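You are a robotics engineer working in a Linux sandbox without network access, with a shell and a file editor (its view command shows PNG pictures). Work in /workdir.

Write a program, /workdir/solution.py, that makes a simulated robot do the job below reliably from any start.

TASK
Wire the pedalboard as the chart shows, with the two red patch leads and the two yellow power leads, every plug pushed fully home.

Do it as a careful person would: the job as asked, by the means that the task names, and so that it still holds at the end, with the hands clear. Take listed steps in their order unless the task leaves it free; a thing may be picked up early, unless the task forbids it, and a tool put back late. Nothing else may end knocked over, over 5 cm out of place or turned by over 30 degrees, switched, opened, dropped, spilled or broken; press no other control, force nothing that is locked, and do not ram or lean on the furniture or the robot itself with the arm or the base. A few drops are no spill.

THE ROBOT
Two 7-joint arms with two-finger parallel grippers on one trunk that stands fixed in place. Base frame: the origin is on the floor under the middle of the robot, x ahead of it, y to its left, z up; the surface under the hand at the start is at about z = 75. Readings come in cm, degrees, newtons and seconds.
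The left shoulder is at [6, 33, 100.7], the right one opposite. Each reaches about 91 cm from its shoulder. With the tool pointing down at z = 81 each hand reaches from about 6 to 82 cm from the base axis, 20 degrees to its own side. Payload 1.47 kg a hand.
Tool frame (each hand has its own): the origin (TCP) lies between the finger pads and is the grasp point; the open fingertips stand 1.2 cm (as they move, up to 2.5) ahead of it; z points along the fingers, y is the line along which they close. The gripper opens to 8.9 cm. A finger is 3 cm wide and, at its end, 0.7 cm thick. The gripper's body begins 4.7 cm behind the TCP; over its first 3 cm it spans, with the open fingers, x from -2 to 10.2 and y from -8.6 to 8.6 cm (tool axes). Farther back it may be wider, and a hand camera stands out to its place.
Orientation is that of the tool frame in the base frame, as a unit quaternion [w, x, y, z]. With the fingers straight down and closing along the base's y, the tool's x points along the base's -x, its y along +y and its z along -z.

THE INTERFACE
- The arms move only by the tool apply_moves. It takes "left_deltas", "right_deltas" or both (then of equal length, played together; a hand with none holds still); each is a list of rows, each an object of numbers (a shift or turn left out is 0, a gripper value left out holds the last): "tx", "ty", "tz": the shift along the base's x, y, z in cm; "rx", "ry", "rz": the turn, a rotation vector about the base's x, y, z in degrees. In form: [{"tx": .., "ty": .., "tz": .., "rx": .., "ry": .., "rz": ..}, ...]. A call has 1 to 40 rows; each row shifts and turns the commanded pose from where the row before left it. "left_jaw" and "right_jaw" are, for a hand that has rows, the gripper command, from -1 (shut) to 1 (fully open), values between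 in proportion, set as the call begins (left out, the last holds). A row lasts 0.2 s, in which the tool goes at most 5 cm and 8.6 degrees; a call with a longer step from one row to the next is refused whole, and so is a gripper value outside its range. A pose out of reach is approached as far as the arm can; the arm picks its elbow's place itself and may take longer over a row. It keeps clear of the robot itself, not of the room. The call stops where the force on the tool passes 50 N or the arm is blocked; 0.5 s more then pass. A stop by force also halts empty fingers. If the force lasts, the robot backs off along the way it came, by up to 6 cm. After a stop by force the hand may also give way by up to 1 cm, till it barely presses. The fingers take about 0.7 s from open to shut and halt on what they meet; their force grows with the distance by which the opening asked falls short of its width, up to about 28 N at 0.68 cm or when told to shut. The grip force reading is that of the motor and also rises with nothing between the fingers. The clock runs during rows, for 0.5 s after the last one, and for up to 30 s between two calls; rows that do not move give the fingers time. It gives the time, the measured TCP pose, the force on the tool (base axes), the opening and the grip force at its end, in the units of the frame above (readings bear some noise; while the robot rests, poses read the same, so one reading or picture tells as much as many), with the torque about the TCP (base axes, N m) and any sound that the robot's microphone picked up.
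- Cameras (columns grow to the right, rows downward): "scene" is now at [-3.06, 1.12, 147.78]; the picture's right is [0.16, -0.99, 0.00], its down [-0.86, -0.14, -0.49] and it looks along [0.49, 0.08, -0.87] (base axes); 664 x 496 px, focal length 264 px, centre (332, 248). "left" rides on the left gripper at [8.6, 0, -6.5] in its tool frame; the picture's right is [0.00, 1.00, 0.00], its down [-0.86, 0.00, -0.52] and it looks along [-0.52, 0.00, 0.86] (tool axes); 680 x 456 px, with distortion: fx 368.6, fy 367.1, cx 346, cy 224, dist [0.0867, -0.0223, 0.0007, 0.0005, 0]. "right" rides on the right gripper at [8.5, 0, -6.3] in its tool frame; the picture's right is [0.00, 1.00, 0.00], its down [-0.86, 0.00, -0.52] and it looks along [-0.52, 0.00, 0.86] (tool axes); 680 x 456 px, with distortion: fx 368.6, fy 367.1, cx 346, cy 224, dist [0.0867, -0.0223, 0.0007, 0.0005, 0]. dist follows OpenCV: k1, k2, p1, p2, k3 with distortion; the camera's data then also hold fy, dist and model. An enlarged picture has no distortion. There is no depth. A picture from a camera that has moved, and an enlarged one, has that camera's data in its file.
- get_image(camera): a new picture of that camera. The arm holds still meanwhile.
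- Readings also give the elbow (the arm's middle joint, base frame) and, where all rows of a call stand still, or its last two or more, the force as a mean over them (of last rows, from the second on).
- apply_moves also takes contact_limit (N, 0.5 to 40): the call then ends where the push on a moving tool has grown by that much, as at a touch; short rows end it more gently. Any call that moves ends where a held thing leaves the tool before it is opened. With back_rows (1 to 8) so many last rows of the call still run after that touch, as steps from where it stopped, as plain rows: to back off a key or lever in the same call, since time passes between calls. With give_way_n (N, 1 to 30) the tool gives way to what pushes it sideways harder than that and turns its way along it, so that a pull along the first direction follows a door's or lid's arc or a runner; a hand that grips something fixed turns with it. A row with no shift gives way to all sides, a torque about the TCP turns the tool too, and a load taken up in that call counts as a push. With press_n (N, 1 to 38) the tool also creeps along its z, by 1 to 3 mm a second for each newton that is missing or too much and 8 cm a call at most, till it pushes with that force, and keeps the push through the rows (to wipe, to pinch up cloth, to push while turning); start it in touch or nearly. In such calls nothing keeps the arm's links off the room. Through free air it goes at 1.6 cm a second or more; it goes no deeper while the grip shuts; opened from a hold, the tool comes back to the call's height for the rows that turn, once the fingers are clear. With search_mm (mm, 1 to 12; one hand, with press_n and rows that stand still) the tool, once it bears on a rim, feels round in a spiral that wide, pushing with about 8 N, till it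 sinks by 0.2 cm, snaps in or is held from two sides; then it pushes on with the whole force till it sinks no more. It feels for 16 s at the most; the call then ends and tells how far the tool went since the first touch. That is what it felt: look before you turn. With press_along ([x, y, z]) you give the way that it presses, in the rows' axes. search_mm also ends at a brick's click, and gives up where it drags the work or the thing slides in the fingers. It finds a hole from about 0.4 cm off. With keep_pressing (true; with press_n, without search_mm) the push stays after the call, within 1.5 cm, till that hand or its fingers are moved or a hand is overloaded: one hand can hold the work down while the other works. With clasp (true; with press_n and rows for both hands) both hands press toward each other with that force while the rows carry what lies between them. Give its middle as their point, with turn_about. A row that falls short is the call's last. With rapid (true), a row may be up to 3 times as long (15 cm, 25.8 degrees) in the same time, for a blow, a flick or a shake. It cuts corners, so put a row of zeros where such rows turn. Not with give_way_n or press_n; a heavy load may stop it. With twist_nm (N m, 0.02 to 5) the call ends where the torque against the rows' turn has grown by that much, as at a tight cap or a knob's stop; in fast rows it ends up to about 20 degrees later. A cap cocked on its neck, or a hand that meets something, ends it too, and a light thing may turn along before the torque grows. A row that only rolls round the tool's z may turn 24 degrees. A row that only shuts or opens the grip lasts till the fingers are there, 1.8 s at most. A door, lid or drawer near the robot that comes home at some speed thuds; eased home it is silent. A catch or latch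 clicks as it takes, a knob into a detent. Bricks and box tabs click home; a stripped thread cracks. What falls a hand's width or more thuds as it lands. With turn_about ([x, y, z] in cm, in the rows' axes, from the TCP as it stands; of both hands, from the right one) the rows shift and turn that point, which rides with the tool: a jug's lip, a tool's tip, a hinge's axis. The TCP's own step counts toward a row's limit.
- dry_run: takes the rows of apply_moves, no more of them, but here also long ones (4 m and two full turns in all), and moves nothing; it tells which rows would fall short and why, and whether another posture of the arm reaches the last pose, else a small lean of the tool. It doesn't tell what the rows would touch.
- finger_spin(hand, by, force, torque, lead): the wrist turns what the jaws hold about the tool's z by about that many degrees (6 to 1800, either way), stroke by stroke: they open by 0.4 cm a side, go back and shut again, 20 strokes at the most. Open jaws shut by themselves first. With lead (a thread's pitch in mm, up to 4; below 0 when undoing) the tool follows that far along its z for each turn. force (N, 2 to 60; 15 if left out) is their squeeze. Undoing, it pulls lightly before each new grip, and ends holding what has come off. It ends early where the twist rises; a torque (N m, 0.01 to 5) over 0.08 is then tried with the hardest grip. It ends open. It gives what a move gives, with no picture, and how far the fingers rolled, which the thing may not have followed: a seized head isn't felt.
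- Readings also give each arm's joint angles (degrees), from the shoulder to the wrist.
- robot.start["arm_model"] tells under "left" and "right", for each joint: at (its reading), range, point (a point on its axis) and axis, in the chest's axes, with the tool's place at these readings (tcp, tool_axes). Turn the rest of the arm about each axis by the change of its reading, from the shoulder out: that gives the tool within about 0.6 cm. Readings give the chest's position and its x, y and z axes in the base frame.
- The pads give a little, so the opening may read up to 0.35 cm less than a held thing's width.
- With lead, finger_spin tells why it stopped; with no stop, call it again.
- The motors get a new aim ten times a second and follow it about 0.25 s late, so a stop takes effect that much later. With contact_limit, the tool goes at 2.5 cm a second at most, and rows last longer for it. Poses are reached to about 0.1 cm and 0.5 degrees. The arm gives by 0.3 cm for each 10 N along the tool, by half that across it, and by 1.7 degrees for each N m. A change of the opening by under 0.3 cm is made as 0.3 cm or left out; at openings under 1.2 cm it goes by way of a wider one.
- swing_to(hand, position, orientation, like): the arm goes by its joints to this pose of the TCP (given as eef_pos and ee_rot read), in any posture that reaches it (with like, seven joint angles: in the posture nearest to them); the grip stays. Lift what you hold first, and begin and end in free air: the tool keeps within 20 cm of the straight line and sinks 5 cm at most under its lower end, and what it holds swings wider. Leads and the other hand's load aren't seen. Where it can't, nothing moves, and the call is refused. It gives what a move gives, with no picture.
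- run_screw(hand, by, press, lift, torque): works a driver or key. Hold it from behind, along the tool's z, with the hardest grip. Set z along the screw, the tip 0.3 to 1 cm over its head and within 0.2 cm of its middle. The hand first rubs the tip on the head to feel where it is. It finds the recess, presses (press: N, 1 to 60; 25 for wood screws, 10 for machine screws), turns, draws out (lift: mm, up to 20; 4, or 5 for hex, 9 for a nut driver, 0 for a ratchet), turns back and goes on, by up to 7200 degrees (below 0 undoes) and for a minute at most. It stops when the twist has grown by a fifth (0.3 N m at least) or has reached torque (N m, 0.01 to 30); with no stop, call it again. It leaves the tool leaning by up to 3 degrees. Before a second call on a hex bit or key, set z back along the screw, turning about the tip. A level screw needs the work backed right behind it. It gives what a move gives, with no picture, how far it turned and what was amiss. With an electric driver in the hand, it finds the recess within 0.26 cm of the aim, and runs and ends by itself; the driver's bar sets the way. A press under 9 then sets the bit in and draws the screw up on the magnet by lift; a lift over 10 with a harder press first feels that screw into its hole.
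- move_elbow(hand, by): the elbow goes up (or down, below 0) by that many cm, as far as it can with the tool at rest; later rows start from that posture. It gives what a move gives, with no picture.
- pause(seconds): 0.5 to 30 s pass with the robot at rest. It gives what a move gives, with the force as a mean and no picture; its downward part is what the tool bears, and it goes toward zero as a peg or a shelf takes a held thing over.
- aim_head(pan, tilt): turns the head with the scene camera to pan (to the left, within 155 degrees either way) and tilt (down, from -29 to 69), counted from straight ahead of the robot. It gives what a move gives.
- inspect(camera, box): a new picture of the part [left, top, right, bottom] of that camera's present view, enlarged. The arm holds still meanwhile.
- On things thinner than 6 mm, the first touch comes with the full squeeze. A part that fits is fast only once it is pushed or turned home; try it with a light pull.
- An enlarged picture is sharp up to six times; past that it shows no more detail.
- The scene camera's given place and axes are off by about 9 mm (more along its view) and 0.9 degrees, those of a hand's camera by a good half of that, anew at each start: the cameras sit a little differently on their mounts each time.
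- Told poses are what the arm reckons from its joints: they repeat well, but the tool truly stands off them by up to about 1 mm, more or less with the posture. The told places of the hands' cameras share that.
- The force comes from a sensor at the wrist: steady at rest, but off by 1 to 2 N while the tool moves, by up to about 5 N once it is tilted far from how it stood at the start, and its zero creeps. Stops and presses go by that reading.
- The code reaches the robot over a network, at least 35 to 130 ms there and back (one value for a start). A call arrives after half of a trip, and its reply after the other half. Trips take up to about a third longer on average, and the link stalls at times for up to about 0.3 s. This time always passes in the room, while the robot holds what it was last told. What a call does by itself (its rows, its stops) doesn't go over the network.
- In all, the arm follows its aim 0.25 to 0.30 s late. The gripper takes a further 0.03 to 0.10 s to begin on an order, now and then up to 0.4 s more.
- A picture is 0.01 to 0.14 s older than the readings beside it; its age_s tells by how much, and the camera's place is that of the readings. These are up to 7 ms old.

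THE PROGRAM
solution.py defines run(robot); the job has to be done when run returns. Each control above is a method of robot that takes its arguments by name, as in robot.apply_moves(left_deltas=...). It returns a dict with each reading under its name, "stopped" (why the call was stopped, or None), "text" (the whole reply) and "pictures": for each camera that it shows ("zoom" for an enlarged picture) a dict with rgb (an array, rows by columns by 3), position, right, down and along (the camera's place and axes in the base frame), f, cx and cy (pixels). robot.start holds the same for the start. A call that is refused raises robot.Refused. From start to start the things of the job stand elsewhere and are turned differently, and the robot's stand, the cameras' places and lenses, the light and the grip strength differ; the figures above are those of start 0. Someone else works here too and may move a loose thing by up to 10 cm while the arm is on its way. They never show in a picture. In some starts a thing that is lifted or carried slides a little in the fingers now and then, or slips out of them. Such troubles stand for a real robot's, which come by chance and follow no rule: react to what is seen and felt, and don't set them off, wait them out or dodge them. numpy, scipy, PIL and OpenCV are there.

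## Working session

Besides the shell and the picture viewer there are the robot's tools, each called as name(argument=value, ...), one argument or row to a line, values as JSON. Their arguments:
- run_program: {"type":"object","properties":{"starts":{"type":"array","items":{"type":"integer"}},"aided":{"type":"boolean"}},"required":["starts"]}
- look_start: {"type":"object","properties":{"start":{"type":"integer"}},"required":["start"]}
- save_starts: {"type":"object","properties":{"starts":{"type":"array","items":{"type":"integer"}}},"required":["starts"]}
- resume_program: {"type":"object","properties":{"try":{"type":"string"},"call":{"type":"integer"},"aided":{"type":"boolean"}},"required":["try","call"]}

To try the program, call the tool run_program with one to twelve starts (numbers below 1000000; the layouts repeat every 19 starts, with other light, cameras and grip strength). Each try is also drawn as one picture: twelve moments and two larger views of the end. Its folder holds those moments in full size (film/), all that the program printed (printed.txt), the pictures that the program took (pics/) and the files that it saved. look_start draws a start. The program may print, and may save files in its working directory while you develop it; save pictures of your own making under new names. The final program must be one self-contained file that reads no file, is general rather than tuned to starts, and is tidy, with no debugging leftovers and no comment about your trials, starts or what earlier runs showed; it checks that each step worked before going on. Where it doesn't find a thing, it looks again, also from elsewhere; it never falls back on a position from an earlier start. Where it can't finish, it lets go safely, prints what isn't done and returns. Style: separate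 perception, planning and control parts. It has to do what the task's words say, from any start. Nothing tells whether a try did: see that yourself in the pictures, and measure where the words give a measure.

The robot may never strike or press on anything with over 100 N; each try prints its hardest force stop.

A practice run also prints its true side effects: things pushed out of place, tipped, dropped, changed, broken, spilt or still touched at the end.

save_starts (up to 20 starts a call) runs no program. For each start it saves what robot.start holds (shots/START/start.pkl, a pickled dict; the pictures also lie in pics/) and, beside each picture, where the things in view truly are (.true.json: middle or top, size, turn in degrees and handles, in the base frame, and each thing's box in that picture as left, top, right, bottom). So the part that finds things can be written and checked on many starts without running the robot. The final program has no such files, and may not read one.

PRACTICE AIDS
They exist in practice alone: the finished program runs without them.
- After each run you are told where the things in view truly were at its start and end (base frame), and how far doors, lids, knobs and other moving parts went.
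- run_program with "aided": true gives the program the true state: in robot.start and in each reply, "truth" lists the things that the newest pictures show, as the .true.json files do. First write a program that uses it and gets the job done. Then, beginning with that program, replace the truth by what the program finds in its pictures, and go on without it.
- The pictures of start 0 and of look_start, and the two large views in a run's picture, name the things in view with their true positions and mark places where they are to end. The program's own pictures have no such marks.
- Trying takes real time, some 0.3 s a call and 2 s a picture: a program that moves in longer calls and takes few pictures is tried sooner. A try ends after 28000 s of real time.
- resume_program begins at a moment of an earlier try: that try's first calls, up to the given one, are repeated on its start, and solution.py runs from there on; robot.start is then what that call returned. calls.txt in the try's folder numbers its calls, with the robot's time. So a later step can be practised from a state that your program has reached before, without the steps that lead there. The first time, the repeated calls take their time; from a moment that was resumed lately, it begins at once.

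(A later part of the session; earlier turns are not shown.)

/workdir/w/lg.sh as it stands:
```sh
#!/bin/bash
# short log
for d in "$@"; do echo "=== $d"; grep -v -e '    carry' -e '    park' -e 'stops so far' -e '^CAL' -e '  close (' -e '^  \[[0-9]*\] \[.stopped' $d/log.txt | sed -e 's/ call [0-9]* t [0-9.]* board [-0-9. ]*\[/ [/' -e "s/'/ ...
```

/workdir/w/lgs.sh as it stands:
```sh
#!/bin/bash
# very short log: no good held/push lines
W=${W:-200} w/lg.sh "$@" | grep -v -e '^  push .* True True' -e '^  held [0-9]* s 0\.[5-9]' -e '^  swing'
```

run_program(
  starts=[209,210,211,215,216,217,218,220,223,224,226,227],
  aided=true,
)

```text
start 209: the program ran to its end; ended at 992 s after 306 calls; force stops 0; side effects: none; picture: runs/028_start209/film.png
truly, at the start (base frame, cm): red patch lead middle [37.6, 11.5, 75.4]; jack plug middle [41.1, 2.5, 75.7], turned -177.0 degrees; jack plug middle [35.1, 2.1, 75.7], turned -177.0 degrees; red patch lead middle [36.2, -21.4, 75.4]; jack plug middle [35.4, -11.8, 75.7], turned -13.0 degrees; jack plug middle [41.3, -13.1, 75.7], turned -13.0 degrees; yellow power lead middle [26.6, 23.4, 75.2]; power plug middle [31.1, 12.5, 75.5], turned -172.0 degrees; power plug middle [25.2, 11.7, 75.5], turned -172.0 degrees; yellow power lead middle [27.3, -14.0, 75.2]; power plug middle [23.8, -2.7, 75.5], turned 3.0 degrees; power plug middle [29.8, -2.4, 75.5], turned 3.0 degrees; pedalboard middle [52.0, -8.0, 79.7], turned -86.0 degrees
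truly, at the end (base frame, cm): red patch lead middle [37.9, 11.3, 75.4]; jack plug middle [41.5, 2.5, 75.7], turned -176.0 degrees; jack plug middle [36.5, 1.8, 75.7], turned -171.0 degrees; red patch lead middle [36.2, -21.4, 75.4]; jack plug middle [35.6, -11.8, 75.7], turned -15.0 degrees; jack plug middle [41.5, -13.3, 75.7], turned -15.0 degrees; yellow power lead middle [35.2, -23.2, 76.6]; power plug middle [43.6, -11.2, 75.8], turned -56.0 degrees; power plug middle [46.7, -30.9, 80.3], turned -84.0 degrees; yellow power lead middle [35.6, -22.8, 77.6]; power plug middle [45.6, -14.8, 80.4], turned -87.0 degrees; power plug middle [46.6, -27.1, 80.4], turned -85.0 degrees; purple key switch middle [40.7, -47.8, 76.5], turned -180.0 degrees; blue key switch middle [44.9, -52.2, 76.5], turned 0.0 degrees; switch rack middle [44.9, -50.0, 75.5], turned -90.0 degrees; orange key switch middle [49.1, -47.8, 76.5], turned -90.0 degrees
Not done: no lead joins chorus DC and supply 9V
Not done: the plug in supply 9V isn't fully home

start 210: the program ran to its end; ended at 1128 s after 272 calls; force stops 0; side effects: none; picture: runs/028_start210/film.png
truly, at the start (base frame, cm): red patch lead middle [52.5, 12.6, 75.4]; jack plug middle [53.3, 2.9, 75.7], turned 167.0 degrees; jack plug middle [47.5, 4.3, 75.7], turned 167.0 degrees; red patch lead middle [52.2, -27.6, 75.4]; jack plug middle [45.9, -20.2, 75.7], turned 22.0 degrees; jack plug middle [51.4, -18.0, 75.7], turned 23.0 degrees; yellow power lead middle [46.5, 0.1, 75.2]; power plug middle [53.1, -10.4, 75.5], turned 176.0 degrees; power plug middle [47.1, -10.0, 75.5], turned 176.0 degrees; yellow power lead middle [37.1, -23.8, 75.2]; power plug middle [35.2, -12.1, 75.5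], turned -6.0 degrees; power plug middle [41.2, -12.7, 75.5], turned -6.0 degrees; pedalboard middle [63.8, -7.7, 79.7], turned -91.0 degrees
truly, at the end (base frame, cm): red patch lead middle [52.5, 12.6, 75.4]; jack plug middle [53.3, 2.9, 75.7], turned 167.0 degrees; jack plug middle [47.5, 4.3, 75.7], turned 167.0 degrees; red patch lead middle [52.2, -27.6, 75.4]; jack plug middle [45.9, -20.2, 75.7], turned 22.0 degrees; jack plug middle [51.4, -18.0, 75.7], turned 23.0 degrees; yellow power lead middle [46.5, 0.1, 75.2]; power plug middle [53.1, -10.4, 75.5], turned 176.0 degrees; power plug middle [47.1, -10.0, 75.5], turned 176.0 degrees; yellow power lead middle [44.3, -26.1, 77.8]; power plug middle [55.9, -26.2, 80.4], turned 91.0 degrees; power plug middle [47.1, -38.8, 75.5], turned 14.0 degrees; purple key switch middle [50.7, -52.8, 76.5], turned -180.0 degrees; blue key switch middle [54.9, -57.2, 76.5], turned 0.0 degrees; switch rack middle [54.9, -55.0, 75.5], turned -90.0 degrees; orange key switch middle [59.1, -52.8, 76.5], turned -90.0 degrees
Not done: no lead joins chorus DC and supply 9V
Not done: no lead joins delay DC and supply 12V

start 211: the program ran to its end; ended at 507 s after 223 calls; force stops 0; side effects: pedal power b on the floor; picture: runs/028_start211/film.png
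truly, at the start (base frame, cm): red patch lead middle [41.2, 9.7, 75.4]; jack plug middle [42.3, 0.1, 75.7], turned 169.0 degrees; jack plug middle [36.4, 1.3, 75.7], turned 169.0 degrees; red patch lead middle [42.3, -23.0, 75.4]; jack plug middle [36.8, -15.0, 75.7], turned 16.0 degrees; jack plug middle [42.6, -13.4, 75.7], turned 16.0 degrees; yellow power lead middle [27.5, 1.1, 75.2]; power plug middle [28.6, -10.3, 75.5], turned 177.0 degrees; power plug middle [22.6, -10.0, 75.5], turned 177.0 degrees; yellow power lead middle [26.9, -12.3, 75.3]; power plug middle [23.4, -0.8, 75.5], turned -2.0 degrees; power plug middle [29.4, -1.0, 75.5], turned -2.0 degrees; pedalboard middle [53.7, -2.6, 79.7], turned -89.0 degrees; purple key switch middle [40.7, -47.8, 76.5], turned -180.0 degrees; orange key switch middle [49.1, -47.8, 76.5], turned -90.0 degrees; switch rack middle [44.9, -50.0, 75.5], turned -90.0 degrees
truly, at the end (base frame, cm): red patch lead middle [41.2, 9.7, 75.4]; jack plug middle [42.3, 0.1, 75.7], turned 169.0 degrees; jack plug middle [36.4, 1.3, 75.7], turned 169.0 degrees; red patch lead middle [42.7, -22.9, 75.4]; jack plug middle [37.3, -14.9, 75.7], turned 15.0 degrees; jack plug middle [42.6, -13.3, 75.7], turned 19.0 degrees; yellow power lead middle [35.9, -15.2, 77.7]; power plug middle [46.7, -21.4, 80.4], turned -88.0 degrees; power plug middle [46.4, -9.0, 80.4], turned -92.0 degrees; purple key switch middle [40.7, -47.8, 76.5], turned -180.0 degrees; blue key switch middle [44.9, -52.2, 76.5], turned 0.0 degrees; switch rack middle [44.9, -50.0, 75.5], turned -90.0 degrees; orange key switch middle [49.1, -47.8, 76.5], turned -90.0 degrees; keypad case middle [45.9, -66.0, 76.7], turned -90.0 degrees
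Not done: no lead joins chorus DC and supply 9V

start 215: the program ran to its end; ended at 617 s after 255 calls; force stops 0; side effects: none; picture: runs/028_start215/film.png
truly, at the start (base frame, cm): red patch lead middle [39.9, 12.7, 75.4]; jack plug middle [42.2, 3.3, 75.7], turned 176.0 degrees; jack plug middle [36.2, 3.8, 75.7], turned 176.0 degrees; red patch lead middle [41.6, -25.8, 75.4]; jack plug middle [36.1, -17.8, 75.7], turned 17.0 degrees; jack plug middle [41.8, -16.1, 75.7], turned 17.0 degrees; yellow power lead middle [33.1, 16.0, 75.2]; power plug middle [29.1, 4.8, 75.5], turned 146.0 degrees; power plug middle [24.2, 8.2, 75.5], turned 146.0 degrees; yellow power lead middle [23.1, -12.8, 75.2]; power plug middle [23.2, -0.9, 75.5], turned -15.0 degrees; power plug middle [28.9, -2.5, 75.5], turned -15.0 degrees; pedalboard middle [52.3, -1.0, 79.7], turned -90.0 degrees; wiring chart middle [73.7, 2.9, 88.3], turned -89.0 degrees
truly, at the end (base frame, cm): red patch lead middle [39.9, 12.7, 75.4]; jack plug middle [42.2, 3.3, 75.7], turned 176.0 degrees; jack plug middle [36.2, 3.8, 75.7], turned 175.0 degrees; red patch lead middle [41.6, -25.8, 75.4]; jack plug middle [36.1, -17.8, 75.7], turned 17.0 degrees; jack plug middle [41.8, -16.1, 75.7], turned 17.0 degrees; yellow power lead middle [24.1, 20.2, 71.6]; power plug middle [33.0, 27.1, 70.0], turned 70.0 degrees; power plug middle [19.7, 16.3, 56.9], turned -113.0 degrees; yellow power lead middle [35.0, -14.4, 78.1]; power plug middle [44.9, -19.6, 80.4], turned 90.0 degrees; power plug middle [44.9, -7.2, 80.4], turned -90.0 degrees; purple key switch middle [40.7, -47.8, 76.5], turned -180.0 degrees; blue key switch middle [44.9, -52.2, 76.5], turned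 0.0 degrees; switch rack middle [44.9, -50.0, 75.5], turned -90.0 degrees; orange key switch middle [49.1, -47.8, 76.5], turned -90.0 degrees
Not done: no lead joins chorus DC and supply 9V

start 216: the program ran to its end; ended at 308 s after 129 calls; force stops 0; side effects: none; picture: runs/028_start216/film.png
truly, at the start (base frame, cm): red patch lead middle [39.1, 29.5, 75.4]; jack plug middle [40.0, 19.9, 75.7], turned 167.0 degrees; jack plug middle [34.2, 21.2, 75.7], turned 167.0 degrees; red patch lead middle [38.7, -7.2, 75.4]; jack plug middle [34.5, 1.5, 75.7], turned 8.0 degrees; jack plug middle [40.5, 2.3, 75.7], turned 8.0 degrees; yellow power lead middle [29.5, 25.1, 75.2]; power plug middle [30.1, 13.3, 75.5], turned 168.0 degrees; power plug middle [24.2, 14.6, 75.5], turned 168.0 degrees; yellow power lead middle [22.8, -8.8, 75.2]; power plug middle [24.0, 2.9, 75.5], turned -20.0 degrees; power plug middle [29.6, 0.8, 75.5], turned -20.0 degrees; pedalboard middle [52.1, 9.4, 79.7], turned -95.0 degrees; wiring chart middle [73.9, 3.5, 88.3], turned -86.0 degrees; purple key switch middle [40.7, -37.8, 76.5], turned -180.0 degrees; orange key switch middle [49.1, -37.8, 76.5], turned -90.0 degrees
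truly, at the end (base frame, cm): red patch lead middle [39.1, 29.5, 75.4]; jack plug middle [40.0, 19.9, 75.7], turned 167.0 degrees; jack plug middle [34.2, 21.2, 75.7], turned 167.0 degrees; red patch lead middle [38.7, -7.2, 75.4]; jack plug middle [34.5, 1.5, 75.7], turned 8.0 degrees; jack plug middle [40.5, 2.3, 75.7], turned 8.0 degrees; yellow power lead middle [29.9, 25.1, 75.2]; power plug middle [29.2, 13.6, 75.5], turned 165.0 degrees; power plug middle [27.9, 14.1, 75.5], turned -178.0 degrees; yellow power lead middle [33.0, -1.8, 77.8]; power plug middle [43.2, -8.6, 80.4], turned -93.0 degrees; power plug middle [44.2, 3.8, 80.4], turned -95.0 degrees; purple key switch middle [40.7, -37.8, 76.5], turned -180.0 degrees; blue key switch middle [44.9, -42.2, 76.5], turned 0.0 degrees; keypad case middle [45.9, -56.0, 76.7], turned -90.0 degrees; switch rack middle [44.9, -40.0, 75.5], turned -90.0 degrees
Not done: no lead joins chorus DC and supply 9V

start 217: the program ran to its end; ended at 582 s after 244 calls; force stops 0; side effects: none; picture: runs/028_start217/film.png
truly, at the start (base frame, cm): red patch lead middle [41.2, 32.5, 75.4]; jack plug middle [43.3, 23.0, 75.7], turned 174.0 degrees; jack plug middle [37.3, 23.6, 75.7], turned 174.0 degrees; red patch lead middle [39.7, -17.2, 75.4]; jack plug middle [36.6, -8.0, 75.7], turned 1.0 degrees; jack plug middle [42.6, -8.0, 75.7], turned 1.0 degrees; yellow power lead middle [32.8, 30.4, 75.2]; power plug middle [31.1, 18.7, 75.5], turned 157.0 degrees; power plug middle [25.5, 21.1, 75.5], turned 157.0 degrees; yellow power lead middle [29.3, -8.1, 75.2]; power plug middle [26.8, 3.4, 75.5], turned -2.0 degrees; power plug middle [32.8, 3.2, 75.5], turned -2.0 degrees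; pedalboard middle [53.4, 9.7, 79.7], turned -89.0 degrees; wiring chart middle [75.7, 9.9, 88.3], turned -86.0 degrees
truly, at the end (base frame, cm): red patch lead middle [41.2, 32.5, 75.4]; jack plug middle [43.3, 23.0, 75.7], turned 174.0 degrees; jack plug middle [37.3, 23.6, 75.7], turned 174.0 degrees; red patch lead middle [39.7, -17.2, 75.4]; jack plug middle [36.6, -8.0, 75.7], turned 1.0 degrees; jack plug middle [42.6, -8.0, 75.7], turned 1.0 degrees; yellow power lead middle [34.8, 27.9, 74.7]; power plug middle [32.6, 37.0, 64.5], turned -175.0 degrees; power plug middle [37.3, 11.6, 75.7], turned -69.0 degrees; yellow power lead middle [36.7, -2.9, 77.9]; power plug middle [46.5, -9.1, 80.4], turned -89.0 degrees; power plug middle [46.2, 3.3, 80.4], turned -88.0 degrees; purple key switch middle [40.7, -37.8, 76.5], turned -180.0 degrees; blue key switch middle [44.9, -42.2, 76.5], turned 0.0 degrees; keypad case middle [45.9, -56.0, 76.7], turned -90.0 degrees; switch rack middle [44.9, -40.0, 75.5], turned -90.0 degrees
Not done: no lead joins chorus DC and supply 9V

start 218: the program ran to its end; ended at 858 s after 288 calls; force stops 0; side effects: none; picture: runs/028_start218/film.png
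truly, at the start (base frame, cm): red patch lead middle [53.9, 19.2, 75.4]; jack plug middle [55.8, 9.8, 75.7], turned 173.0 degrees; jack plug middle [49.8, 10.5, 75.7], turned 173.0 degrees; red patch lead middle [53.4, -11.6, 75.4]; jack plug middle [49.7, -2.7, 75.7], turned 4.0 degrees; jack plug middle [55.7, -2.3, 75.7], turned 4.0 degrees; yellow power lead middle [37.1, 24.1, 75.2]; power plug middle [45.0, 15.3, 75.5], turned -153.0 degrees; power plug middle [39.7, 12.5, 75.5], turned -153.0 degrees; yellow power lead middle [48.9, -24.7, 75.2]; power plug middle [42.4, -14.8, 75.5], turned 18.0 degrees; power plug middle [48.1, -12.9, 75.5], turned 18.0 degrees; pedalboard middle [65.3, -2.6, 79.7], turned -91.0 degrees; purple key switch middle [55.7, -42.8, 76.5], turned -180.0 degrees; orange key switch middle [64.1, -42.8, 76.5], turned -90.0 degrees; switch rack middle [59.9, -45.0, 75.5], turned -90.0 degrees
truly, at the end (base frame, cm): red patch lead middle [53.9, 19.2, 75.4]; jack plug middle [55.8, 9.8, 75.7], turned 173.0 degrees; jack plug middle [49.8, 10.5, 75.7], turned 173.0 degrees; red patch lead middle [53.0, -11.6, 75.4]; jack plug middle [49.8, -2.6, 75.7], turned -1.0 degrees; jack plug middle [55.7, -2.3, 75.7], turned 3.0 degrees; yellow power lead middle [47.9, 18.1, 76.8]; power plug middle [57.9, 3.7, 80.4], turned -91.0 degrees; power plug middle [41.8, 32.3, 70.0], turned 180.0 degrees; yellow power lead middle [47.2, -13.6, 77.4]; power plug middle [57.5, -21.1, 80.4], turned 84.0 degrees; power plug middle [57.7, -8.7, 80.4], turned 89.0 degrees; purple key switch middle [55.7, -42.8, 76.5], turned -180.0 degrees; blue key switch middle [59.9, -47.2, 76.5], turned 0.0 degrees; switch rack middle [59.9, -45.0, 75.5], turned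 -90.0 degrees
Not done: no lead joins chorus DC and supply 9V

start 220: the program ran to its end; ended at 713 s after 257 calls; force stops 0; side effects: none; picture: runs/028_start220/film.png
truly, at the start (base frame, cm): red patch lead middle [42.5, 7.8, 75.4]; jack plug middle [45.2, -1.5, 75.7], turned 178.0 degrees; jack plug middle [39.2, -1.2, 75.7], turned 178.0 degrees; red patch lead middle [41.3, -23.0, 75.4]; jack plug middle [40.0, -13.4, 75.7], turned -11.0 degrees; jack plug middle [45.9, -14.6, 75.7], turned -11.0 degrees; yellow power lead middle [37.4, 18.9, 75.2]; power plug middle [36.6, 7.1, 75.5], turned 161.0 degrees; power plug middle [30.9, 9.0, 75.5], turned 161.0 degrees; yellow power lead middle [26.7, -20.2, 75.1]; power plug middle [29.5, -8.7, 75.5], turned -29.0 degrees; power plug middle [34.8, -11.6, 75.5], turned -29.0 degrees; pedalboard middle [57.7, -9.7, 79.7], turned -84.0 degrees; purple key switch middle [45.7, -52.8, 76.5], turned -180.0 degrees; orange key switch middle [54.1, -52.8, 76.5], turned -90.0 degrees; switch rack middle [49.9, -55.0, 75.5], turned -90.0 degrees
truly, at the end (base frame, cm): red patch lead middle [42.5, 7.8, 75.4]; jack plug middle [45.2, -1.5, 75.7], turned 178.0 degrees; jack plug middle [39.2, -1.2, 75.7], turned 178.0 degrees; red patch lead middle [41.2, -23.0, 75.4]; jack plug middle [40.0, -13.4, 75.7], turned -11.0 degrees; jack plug middle [46.0, -14.6, 75.7], turned -11.0 degrees; yellow power lead middle [30.9, 8.5, 77.3]; power plug middle [35.5, -7.9, 75.8], turned -113.0 degrees; yellow power lead middle [42.8, -24.4, 77.8]; power plug middle [52.3, -29.0, 80.4], turned -84.0 degrees; power plug middle [50.9, -16.7, 80.4], turned -84.0 degrees; purple key switch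 middle [45.7, -52.8, 76.5], turned -180.0 degrees; blue key switch middle [49.9, -57.2, 76.5], turned 0.0 degrees; switch rack middle [49.9, -55.0, 75.5], turned -90.0 degrees; orange key switch middle [54.1, -52.8, 76.5], turned -90.0 degrees; keypad case middle [50.9, -71.0, 76.7], turned -90.0 degrees
Not done: no lead joins chorus DC and supply 9V

start 223: the program ran to its end; ended at 726 s after 299 calls; force stops 0; side effects: none; picture: runs/028_start223/film.png
truly, at the start (base frame, cm): red patch lead middle [57.6, 33.2, 75.4]; jack plug middle [57.5, 23.6, 75.7], turned 161.0 degrees; jack plug middle [51.8, 25.5, 75.7], turned 161.0 degrees; red patch lead middle [54.8, -5.2, 75.5]; jack plug middle [52.1, 4.1, 75.7], turned -2.0 degrees; jack plug middle [58.0, 3.9, 75.7], turned -1.0 degrees; yellow power lead middle [47.6, 28.7, 75.2]; power plug middle [47.5, 16.9, 75.5], turned 165.0 degrees; power plug middle [41.7, 18.4, 75.5], turned 165.0 degrees; yellow power lead middle [52.7, -16.0, 75.2]; power plug middle [47.1, -5.6, 75.5], turned 14.0 degrees; power plug middle [52.9, -4.2, 75.5], turned 14.0 degrees; purple key switch middle [55.7, -32.8, 76.5], turned -180.0 degrees; pedalboard middle [66.9, 10.6, 79.7], turned -90.0 degrees
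truly, at the end (base frame, cm): red patch lead middle [57.6, 33.2, 75.4]; jack plug middle [57.5, 23.6, 75.7], turned 161.0 degrees; jack plug middle [51.8, 25.5, 75.7], turned 161.0 degrees; red patch lead middle [53.9, -4.9, 75.4]; jack plug middle [52.1, 4.5, 75.7], turned -6.0 degrees; jack plug middle [57.9, 3.8, 75.7], turned -7.0 degrees; yellow power lead middle [43.7, 27.0, 75.9]; power plug middle [44.7, 7.4, 76.1], turned 164.0 degrees; yellow power lead middle [50.0, 1.9, 77.9]; power plug middle [59.5, 4.4, 80.4], turned -90.0 degrees; power plug middle [59.5, -8.0, 80.4], turned -91.0 degrees; purple key switch middle [55.7, -32.8, 76.5], turned -180.0 degrees; keypad case middle [60.9, -51.0, 76.7], turned -90.0 degrees; blue key switch middle [59.9, -37.2, 76.5], turned 0.0 degrees
Not done: no lead joins chorus DC and supply 9V

start 224: the program ran to its end; ended at 852 s after 281 calls; force stops 0; side effects: none; picture: runs/028_start224/film.png
truly, at the start (base frame, cm): red patch lead middle [45.2, 20.3, 75.4]; jack plug middle [50.9, 12.5, 75.7], turned -162.0 degrees; jack plug middle [45.2, 10.6, 75.7], turned -162.0 degrees; red patch lead middle [50.7, -14.2, 75.4]; jack plug middle [45.4, -6.1, 75.7], turned 15.0 degrees; jack plug middle [51.2, -4.5, 75.7], turned 15.0 degrees; yellow power lead middle [33.5, 23.7, 75.2]; power plug middle [40.1, 14.0, 75.5], turned -160.0 degrees; power plug middle [34.5, 11.9, 75.5], turned -160.0 degrees; yellow power lead middle [38.5, -24.4, 75.2]; power plug middle [35.7, -12.9, 75.5], turned -1.0 degrees; power plug middle [41.7, -13.1, 75.5], turned -1.0 degrees; pedalboard middle [61.7, 1.6, 79.7], turned -87.0 degrees
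truly, at the end (base frame, cm): red patch lead middle [45.2, 20.3, 75.4]; jack plug middle [50.9, 12.5, 75.7], turned -162.0 degrees; jack plug middle [45.2, 10.6, 75.7], turned -162.0 degrees; red patch lead middle [50.7, -14.2, 75.4]; jack plug middle [45.4, -6.1, 75.7], turned 15.0 degrees; jack plug middle [51.2, -4.5, 75.7], turned 15.0 degrees; yellow power lead middle [42.9, 21.8, 75.9]; power plug middle [32.7, 32.2, 70.1], turned 112.0 degrees; power plug middle [43.3, 4.6, 75.7], turned -48.0 degrees; yellow power lead middle [44.3, -11.3, 77.3]; power plug middle [54.6, -4.9, 80.4], turned -88.0 degrees; power plug middle [55.1, -17.3, 80.4], turned -87.0 degrees; purple key switch middle [50.7, -42.8, 76.5], turned -180.0 degrees; blue key switch middle [54.9, -47.2, 76.5], turned 0.0 degrees; switch rack middle [54.9, -45.0, 75.5], turned -90.0 degrees; keypad case middle [55.9, -61.0, 76.7], turned -90.0 degrees
Not done: no lead joins chorus DC and supply 9V

start 226: the program ran to its end; ended at 692 s after 256 calls; force stops 0; side effects: none; picture: runs/028_start226/film.png
truly, at the start (base frame, cm): red patch lead middle [43.7, 20.7, 75.4]; jack plug middle [46.8, 11.6, 75.7], turned -179.0 degrees; jack plug middle [40.8, 11.5, 75.7], turned -179.0 degrees; red patch lead middle [42.2, -14.4, 75.4]; jack plug middle [39.9, -5.0, 75.7], turned -4.0 degrees; jack plug middle [45.9, -5.5, 75.7], turned -4.0 degrees; yellow power lead middle [30.1, 17.8, 75.2]; power plug middle [34.1, 6.7, 75.5], turned -175.0 degrees; power plug middle [28.1, 6.2, 75.5], turned -175.0 degrees; yellow power lead middle [31.3, -14.4, 75.2]; power plug middle [27.5, -3.2, 75.5], turned 4.0 degrees; power plug middle [33.5, -2.8, 75.5],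 turned 4.0 degrees; pedalboard middle [57.5, -2.6, 79.7], turned -93.0 degrees
truly, at the end (base frame, cm): red patch lead middle [43.7, 20.7, 75.4]; jack plug middle [46.8, 11.6, 75.7], turned -179.0 degrees; jack plug middle [40.8, 11.5, 75.7], turned -179.0 degrees; red patch lead middle [42.2, -14.4, 75.4]; jack plug middle [39.9, -5.0, 75.7], turned -4.0 degrees; jack plug middle [45.9, -5.5, 75.7], turned -4.0 degrees; yellow power lead middle [32.9, 18.1, 76.8]; power plug middle [32.6, 32.2, 70.1], turned 111.0 degrees; power plug middle [41.9, 2.7, 75.5], turned -87.0 degrees; yellow power lead middle [41.1, -18.6, 78.2]; power plug middle [49.3, -20.8, 80.4], turned -90.0 degrees; power plug middle [49.9, -8.4, 80.4], turned -93.0 degrees; purple key switch middle [45.7, -42.8, 76.5], turned -180.0 degrees; blue key switch middle [49.9, -47.2, 76.5], turned 0.0 degrees; switch rack middle [49.9, -45.0, 75.5], turned -90.0 degrees; orange key switch middle [54.1, -42.8, 76.5], turned -90.0 degrees
Not done: no lead joins chorus DC and supply 9V

start 227: the program ran to its end; ended at 950 s after 381 calls; force stops 0; side effects: none; picture: runs/028_start227/film.png
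truly, at the start (base frame, cm): red patch lead middle [47.2, 23.9, 75.4]; jack plug middle [47.7, 14.3, 75.7], turned 165.0 degrees; jack plug middle [41.9, 15.8, 75.7], turned 165.0 degrees; red patch lead middle [48.7, -5.7, 75.4]; jack plug middle [41.9, 1.2, 75.7], turned 26.0 degrees; jack plug middle [47.3, 3.9, 75.7], turned 26.0 degrees; yellow power lead middle [33.7, 20.0, 75.2]; power plug middle [36.8, 8.6, 75.5], turned -180.0 degrees; power plug middle [30.8, 8.6, 75.5], turned -180.0 degrees; yellow power lead middle [34.7, -21.1, 75.2]; power plug middle [30.5, -10.0, 75.5], turned 6.0 degrees; power plug middle [36.5, -9.4, 75.5], turned 6.0 degrees; pedalboard middle [58.0, 4.1, 79.7], turned -88.0 degrees
truly, at the end (base frame, cm): red patch lead middle [47.2, 23.9, 75.4]; jack plug middle [47.7, 14.3, 75.7], turned 165.0 degrees; jack plug middle [41.9, 15.8, 75.7], turned 166.0 degrees; red patch lead middle [48.7, -5.7, 75.4]; jack plug middle [41.9, 1.2, 75.7], turned 26.0 degrees; jack plug middle [47.3, 3.9, 75.7], turned 26.0 degrees; yellow power lead middle [46.7, -3.1, 81.6]; power plug middle [50.0, 10.0, 80.4], turned -87.0 degrees; power plug middle [51.4, -18.6, 80.4], turned -88.0 degrees; yellow power lead middle [40.5, -8.7, 77.3]; power plug middle [50.8, -2.4, 80.4], turned -88.0 degrees; power plug middle [51.2, -14.8, 80.4], turned -88.0 degrees; purple key switch middle [45.7, -42.8, 76.5], turned -180.0 degrees; blue key switch middle [49.9, -47.2, 76.5], turned 0.0 degrees; switch rack middle [49.9, -45.0, 75.5], turned -90.0 degrees; orange key switch middle [54.1, -42.8, 76.5], turned -90.0 degrees
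```

```bash
cd /workdir; for s in 209 210 211 215 216 217 218 220 223 224 226 227; do W=170 w/lgs.sh runs/028_start$s | grep -v -e '^HANDVIEW' -e '^SURVEY' -e 'TROUBLE 4[0-9] ' -e '^END' -e '  pull' -e pop | cut -c1-150 | head -16; done
```

```text
=== runs/028_start209
STEP y (15.7,5.8,91) right 95/2.4 -> delay DC+supply 12V HANG(16.0,-23.5) w185 @(16.0,9.0)  c6.1
  far (12.1,7.9,80) spot (16.0,9.0) hand (16.2,-23.4) trail 32.1 [left 83/1.8 c8.5, left -96/1.8 c12.3]
  far None spot (17.0,-1.0) hand (17.1,-33.5) None None
  far (10.1,-13.1,55) spot (18.0,-7.0) hand (18.0,-39.5) trail 28.0 [left 58/1.8 c3.6, left -121/1.8 c7.6]
STEP y (19.5,22.4,-88) right -84/2.4 -> chorus DC+supply 9V HANG(16.0,-15.5) w179 @(16.0,17.0)  c6.8
  far (11.3,13.0,74) spot (16.0,17.0) hand (16.0,-15.4) trail 29.4 []
  far (10.4,2.2,85) spot (16.0,3.0) hand (16.1,-29.5) trail 32.8 [left 89/2.4 c1.4, left -90/2.4 c5.0]
  close None
  TROUBLE 144 the plug isnt where it was seen
  far (10.6,0.3,72) spot (16.0,3.0) hand (16.1,-29.4) trail 30.8 []
  far None spot (15.0,9.0) hand (15.1,-23.5) None None
  far (12.8,-8.9,75) spot (19.0,-3.0) hand (19.0,-35.4) trail 27.8 []
  far (11.5,12.6,61) spot (19.0,22.0) hand (19.0,-10.4) trail 24.7 []
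  held 3 s 0.49 dtip [0.2  0.17] pitch 1.1 off [ 3. -4.] w 0.96 truth-prior [-0.    0.03  0.03] tilt 91 yaw 0
STEP y supply 9V right 3/2.0 -> chorus DC+supply 9V HANG(17.0,-31.5) w165 @(17.0,1.0)  c24.5
=== runs/028_start210
STEP y (22.4,-6.1,90) right 89/2.4 -> delay DC+supply 12V HANG(22.0,-35.5) w-175 @(22.0,-3.0)  c-1.9
  far None spot (22.0,-3.0) hand (22.1,-35.5) None None
  far None spot (22.0,-12.0) hand (22.0,-44.4) None None
  far None spot (22.0,-18.0) hand (22.0,-50.4) None None
  far None spot (17.0,-7.0) hand (16.9,-39.4) None None
  far None spot (22.0,3.0) hand (22.1,-29.5) None None
  far None spot (17.0,-15.0) hand (17.1,-47.4) None None
STEP y supply 12V right -1/2.0 -> delay DC+supply 12V HANG(22.0,-42.5) w9 @(22.0,-10.0)  c22.5
  far None spot (22.0,-10.0) hand (22.0,-42.3) None None
  far None spot (22.0,-16.0) hand (21.9,-48.5) None None
  far None spot (22.0,-4.0) hand (22.0,-36.5) None None
  far None spot (21.0,2.0) hand (21.0,-30.5) None None
  far None spot (17.0,-7.0) hand (17.0,-39.4) None None
  far None spot (17.0,-13.0) hand (17.0,-45.3) None None
  held 2 s 0.43 dtip [-0.73 -1.  ] pitch -7.4 off [6. 4.] w 1.01 truth-prior [ 0.61  0.   -0.69] tilt 89 yaw -0
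=== runs/028_start211
STEP y (18.2,1.1,89)^ right 90/2.4 -> delay DC+supply 12V HANG(16.0,-49.5) w182 @(16.0,-17.0)  c17.4
  far (12.7,-18.5,79) spot (16.0,-17.0) hand (16.1,-49.4) trail 31.7 [left 81/2.1 c1.0, left -98/2.1 c5.0]
  [91] [heard: thud, stopped in row 6 (right hand): the held thing left the tool
  TROUBLE 91 stopped in row 6 (right hand): the held thing left the tool
  PUTDOWN [right] [0.0]
STEP y delay DC right 1/2.0 -> delay DC+supply 12V HANG(17.0,-43.5) w-118 @(17.0,-11.0)  c23.4
  [116] [heard: thud, thud]
  far None spot (17.0,-11.0) hand (16.9,-43.3) None None
  far (20.6,-19.4,115) spot (17.0,-17.0) hand (16.9,-49.5) trail 30.9 [left 116/2.4 c2.1, left -63/2.4 c4.1]
  [140] [the left tool went since the first touch: [0.5, 0.09, 0.07], stopped in row 2 (left hand): it sank and bears again, or is held from two sides
  held 3 s 0.43 dtip [-0.07  0.02] pitch -0.2 off [5. 1.] w 0.95 truth-prior [ 0.05 -0.    0.04] tilt 90 yaw -2
=== runs/028_start215
STEP y (17.5,-2.4,76) left 76/2.4 -> delay DC+supply 12V HANG(15.0,27.5) w182 @(15.0,-5.0)  c0.1
  far None spot (15.0,-5.0) hand (15.0,27.5) None None
  far (9.1,-0.3,-49) spot (16.0,-11.0) hand (16.1,21.5) trail 23.5 [right 130/2.4 c4.0]
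  held 2 s 0.40 dtip [-0.13  0.42] pitch 4.4 off [5. 6.] w 0.97 truth-prior [0.03 0.07 0.16] tilt 94 yaw -176
STEP y (21.3,10.3,-126) left -125/2.4 -> chorus DC+supply 9V HANG(15.0,48.5) w179 @(15.0,16.0)  c8.2
  far (17.9,16.7,-106) spot (15.0,16.0) hand (14.9,48.6) trail 32.7 [right -106/2.4 c1.3, right 73/2.4 c4.0]
  close None
  TROUBLE 137 the plug isnt where it was seen
  far None spot (15.0,16.0) hand (14.9,48.6) None None
  TROUBLE 147 stopped in row 19 (left hand): TOUCH
STEP y chorus DC right 0/2.0 -> chorus DC+supply 9V HANG(15.0,-21.5) w-1 @(15.0,11.0)  c14.9
  TROUBLE 197 stopped in row 14 (right hand): TOUCH
  PUTDOWN [right] [0.99]
=== runs/028_start216
STEP y (15.8,-11.3,75) left 70/2.4 -> delay DC+supply 12V HANG(16.0,16.5) w183 @(16.0,-16.0)  c-0.2
  far None spot (16.0,-16.0) hand (15.9,16.5) None None
  far (24.2,8.6,-126) spot (11.0,4.0) hand (11.0,36.5) trail 31.4 [right -131/2.4 c3.7, right 48/2.4 c4.0]
=== runs/028_start217
STEP y (20.7,-6.7,88) right 89/2.4 -> delay DC+supply 12V HANG(13.0,-36.5) w-166 @(13.0,-4.0)  c-0.7
  far (16.5,-4.2,106) spot (13.0,-4.0) hand (13.0,-36.3) trail 32.9 [left 108/2.4 c1.5, left -71/2.4 c4.0]
STEP y (20.9,13.2,-115) left -114/2.4 -> chorus DC+supply 9V HANG(15.0,37.5) w174 @(15.0,5.0)  c1.9
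  far None spot (15.0,5.0) hand (15.0,37.5) None None
  far None spot (16.0,11.0) hand (16.0,43.4) None None
  TROUBLE 137 stopped in row 17 (left hand): TOUCH
  held 3 s 0.41 dtip [0.12 0.29] pitch 6.5 off [-4. -2.] w 0.99 truth-prior [ 0.05 -0.02  0.03] tilt 96 yaw 1
STEP y chorus DC right 1/2.0 -> chorus DC+supply 9V HANG(16.0,-31.5) w-10 @(16.0,1.0)  c18.0
  TROUBLE 186 stopped in row 13 (right hand): TOUCH
  PUTDOWN [right] [0.97]
=== runs/028_start218
STEP y (10.5,-11.6,112) right 111/2.1 -> delay DC+supply 12V HANG(18.0,-41.5) w185 @(18.0,-9.0)  c6.7
  far None spot (18.0,-9.0) hand (18.1,-41.5) None None
  far None spot (19.0,-15.0) hand (19.1,-47.6) None None
  far None spot (19.0,-3.0) hand (19.1,-35.6) None None
  far (6.1,-19.0,86) spot (13.0,-17.0) hand (13.0,-49.6) trail 31.9 [left 85/2.4 c4.1, left -94/2.4 c8.1]
  close None
  TROUBLE 81 the plug isnt where it was seen
  far (2.1,-23.3,56) spot (13.0,-17.0) hand (13.0,-49.6) trail 29.0 []
  far None spot (19.0,3.0) hand (16.4,-40.6) None None
  TROUBLE 98 stopped in row 17 (right hand): TOUCH
  TROUBLE 99 stopped in row 3 (right hand): TOUCH
  PUTDOWN [right] [1.0]
  TROUBLE 100 stopped in row 3 (right hand): TOUCH
  [101] [heard: thud]
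  TROUBLE 102 stopped in row 1 (right hand): TOUCH
=== runs/028_start220
STEP y (22.3,3.1,58) right 65/2.4 -> delay DC+supply 12V HANG(21.0,-27.5) w-176 @(21.0,5.0)  c-1.5
  far (10.9,-4.3,55) spot (21.0,5.0) hand (21.2,-27.5) trail 25.9 []
  far (25.6,-3.8,102) spot (21.0,-2.0) hand (21.0,-34.4) trail 31.5 [left 109/2.4 c1.5, left -70/2.4 c4.0]
STEP y (18.0,22.5,-117) left -110/2.4 -> chorus DC+supply 9V HANG(16.0,49.5) w166 @(16.0,17.0)  c0.9
  far (19.3,18.5,-108) spot (16.0,17.0) hand (15.9,49.5) trail 31.7 [right -102/2.4 c1.0, right 77/2.4 c4.0]
  close None
  TROUBLE 140 the plug isnt where it was seen
  far None spot (16.0,17.0) hand (15.9,49.5) None None
  far None spot (17.0,11.0) hand (17.1,43.5) None None
  far None spot (17.0,5.0) hand (17.0,37.3) None None
  far None spot (21.0,-0.0) hand (21.0,32.4) None None
  far None spot (16.0,23.0) hand (16.0,55.4) None None
  TROUBLE 168 stopped in row 20 (left hand): TOUCH
STEP y chorus DC left 6/2.0 -> chorus DC+supply 9V HANG(17.0,36.5) w33 @(17.0,4.0)  c18.5
  TROUBLE 216 stopped in row 10 (left hand): TOUCH
=== runs/028_start223
STEP y (13.1,7.3,-107) left -108/2.4 -> chorus DC+supply 9V HANG(18.0,34.5) w-185 @(18.0,2.0)  c7.4
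  far None spot (18.0,2.0) hand (18.1,34.6) None None
  far None spot (21.0,8.0) hand (21.1,40.6) None None
  TROUBLE 72 stopped in row 17 (left hand): TOUCH
  held 1 s 0.43 dtip [0.13 0.06] pitch 1.7 off [11.  2.] w 1.01 truth-prior [-0.07  0.01  0.07] tilt 92 yaw -0
STEP y chorus DC left 0/2.0 -> chorus DC+supply 9V HANG(18.0,33.5) w6 @(18.0,1.0)  c28.1
  TROUBLE 125 stopped in row 11 (left hand): TOUCH
  PUTDOWN [left] [1.01]
STEP y (13.5,-17.4,107) left 107/2.4 -> delay DC+supply 12V HANG(21.0,23.5) w-174 @(21.0,-9.0)  c14.6
  far (11.6,-6.7,-49) spot (21.0,-9.0) hand (21.0,23.6) trail 32.3 []
  far (14.7,6.8,-63) spot (21.0,6.0) hand (21.1,38.6) trail 33.0 [right -63/2.4 c2.8, right 116/2.4 c6.8]
  TROUBLE 172 the fingers shut to 0.29 cm
  far (15.5,7.5,-70) spot (21.0,6.0) hand (21.0,38.6) trail 32.2 [right -70/2.4 c2.8, right 109/2.4 c6.8]
  close None
  TROUBLE 184 the plug isnt where it was seen
=== runs/028_start224
STEP y (20.6,-14.4,89) right 91/2.4 -> delay DC+supply 12V HANG(21.0,-43.5) w-166 @(21.0,-11.0)  c-2.0
  far None spot (21.0,-11.0) hand (21.0,-43.6) None None
  far None spot (21.0,-17.0) hand (21.0,-49.5) None None
  far None spot (15.0,-17.0) hand (15.1,-49.5) None None
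  far None spot (20.0,-5.0) hand (19.9,-37.4) None None
  far None spot (15.0,-11.0) hand (15.0,-43.4) None None
  far None spot (18.0,-22.0) hand (17.9,-54.5) None None
STEP y supply 12V left 2/2.0 -> delay DC+supply 12V HANG(20.0,26.5) w14 @(20.0,-6.0)  c17.1
  far None spot (20.0,-6.0) hand (20.1,26.3) None None
  far (12.5,1.2,-79) spot (18.0,-0.0) hand (17.9,32.6) trail 32.4 [right -76/2.4 c0.0, right 103/2.4 c4.0]
STEP y (21.0,12.5,-76) left -74/2.4 -> chorus DC+supply 9V HANG(20.0,41.5) w166 @(20.0,9.0)  c-1.7
  far None spot (20.0,9.0) hand (20.0,41.4) None None
  TROUBLE 213 stopped in row 16 (left hand): TOUCH
STEP y chorus DC right 2/2.0 -> chorus DC+supply 9V HANG(20.0,-29.5) w-5 @(20.0,3.0)  c14.1
  TROUBLE 262 stopped in row 11 (right hand): TOUCH
=== runs/028_start226
STEP y (17.7,-2.5,100) left 97/2.4 -> delay DC+supply 12V HANG(19.0,27.5) w179 @(19.0,-5.0)  c-0.2
  far None spot (19.0,-5.0) hand (19.0,27.5) None None
  far None spot (21.0,-11.0) hand (20.9,21.4) None None
  far None spot (20.0,1.0) hand (20.0,33.5) None None
  far (23.1,22.9,-134) spot (15.0,17.0) hand (15.0,49.6) trail 28.4 [right 43/2.1 c5.8]
  held 2 s 0.39 dtip [-0.28  0.16] pitch 1.4 off [-1.  1.] w 0.95 truth-prior [-0.04  0.04  0.04] tilt 91 yaw -4
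  TROUBLE 121 stopped in row 1 (right hand): TOUCH
STEP y (24.2,8.4,-77) left -80/2.4 -> chorus DC+supply 9V HANG(20.0,40.5) w183 @(20.0,8.0)  c-1.1
  far None spot (20.0,8.0) hand (20.1,40.4) None None
  far None spot (20.0,17.0) hand (20.0,49.4) None None
  TROUBLE 149 stopped in row 20 (left hand): TOUCH
STEP y chorus DC left -2/2.0 -> chorus DC+supply 9V HANG(20.0,45.5) w29 @(20.0,13.0)  c16.7
  TROUBLE 198 stopped in row 12 (left hand): TOUCH
  PUTDOWN [left] [0.95]
=== runs/028_start227
STEP y (21.8,-14.2,96) right 98/2.4 -> delay DC+supply 12V HANG(18.0,-44.5) w-179 @(18.0,-12.0)  c-1.6
  far None spot (18.0,-12.0) hand (18.2,-44.5) None None
  far (20.3,-17.8,112) spot (14.0,-17.0) hand (14.0,-49.5) trail 32.8 [left 114/2.4 c2.0, left -65/2.4 c4.0]
  close None
  TROUBLE 73 the plug isnt where it was seen
  far (27.8,-25.6,137) spot (14.0,-17.0) hand (14.0,-49.5) trail 28.2 [left -40/2.4 c4.0]
  close None
  TROUBLE 86 the plug isnt where it was seen
  far (27.8,-25.6,137) spot (14.0,-17.0) hand (14.0,-49.5) trail 28.2 [left -39/2.4 c4.0]
  close None
  TROUBLE 105 the fingers shut to 0.0 cm
  far None spot (14.0,-17.0) hand (14.0,-49.5) None None
  far None spot (20.0,-18.0) hand (20.1,-50.4) None None
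STEP y supply 12V left 2/2.0 -> delay DC+supply 12V HANG(16.0,22.5) w4 @(16.0,-10.0)  c10.4
  far (13.6,-9.4,-83) spot (16.0,-10.0) hand (16.0,22.4) trail 32.5 [right -81/2.4 c0.1, right 98/2.4 c4.0]
```

```bash
cd /workdir; ls; ls src w | head -120; wc -l src/*; ls runs | tail -30
```

```text
__pycache__
build.sh
pics
runs
shots
solution.py
src
start0
w
src:
a_geometry.py
b_board.py
c_chart.py
d_leads.py
e_plan.py
f_control.py

w:
after_reds.sh
cal.py
cal19.pkl
cal2.py
cal3.py
cam.py
coarse.py
collect.py
crops.py
data.py
debug.py
det.py
exp1.py
exp_hang.py
h1.py
h2.py
h3.py
kin.py
lay.png
lay.py
lg.sh
lgs.sh
lib0.py
lib1.py
m0.png
m1.png
m2.png
m3.png
m4.png
mkres.py
mont.py
p1.py
p2.py
p3.py
rest.py
roll.py
s1.py
s2.py
s3.py
s4.py
s5.py
sim.py
sim2.py
src_018
src_020
src_021
src_022
src_027
src_old
t.png
t1.py
t2.png
t2.py
t3.py
t4.py
t5.py
t6.py
t7.py
t8.py
t9.py
t_left.png
t_right.png
tile.py
  231 src/a_geometry.py
  170 src/b_board.py
   60 src/c_chart.py
  349 src/d_leads.py
  699 src/e_plan.py
  526 src/f_control.py
 2035 total
022_start166
022_start168
023_start164
024_start162
025_start164
026_start162
027_start191
027_start192
027_start193
027_start194
027_start195
027_start197
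027_start198
027_start200
027_start202
027_start203
027_start205
027_start206
028_start209
028_start210
028_start211
028_start215
028_start216
028_start217
028_start218
028_start220
028_start223
028_start224
028_start226
028_start227
```

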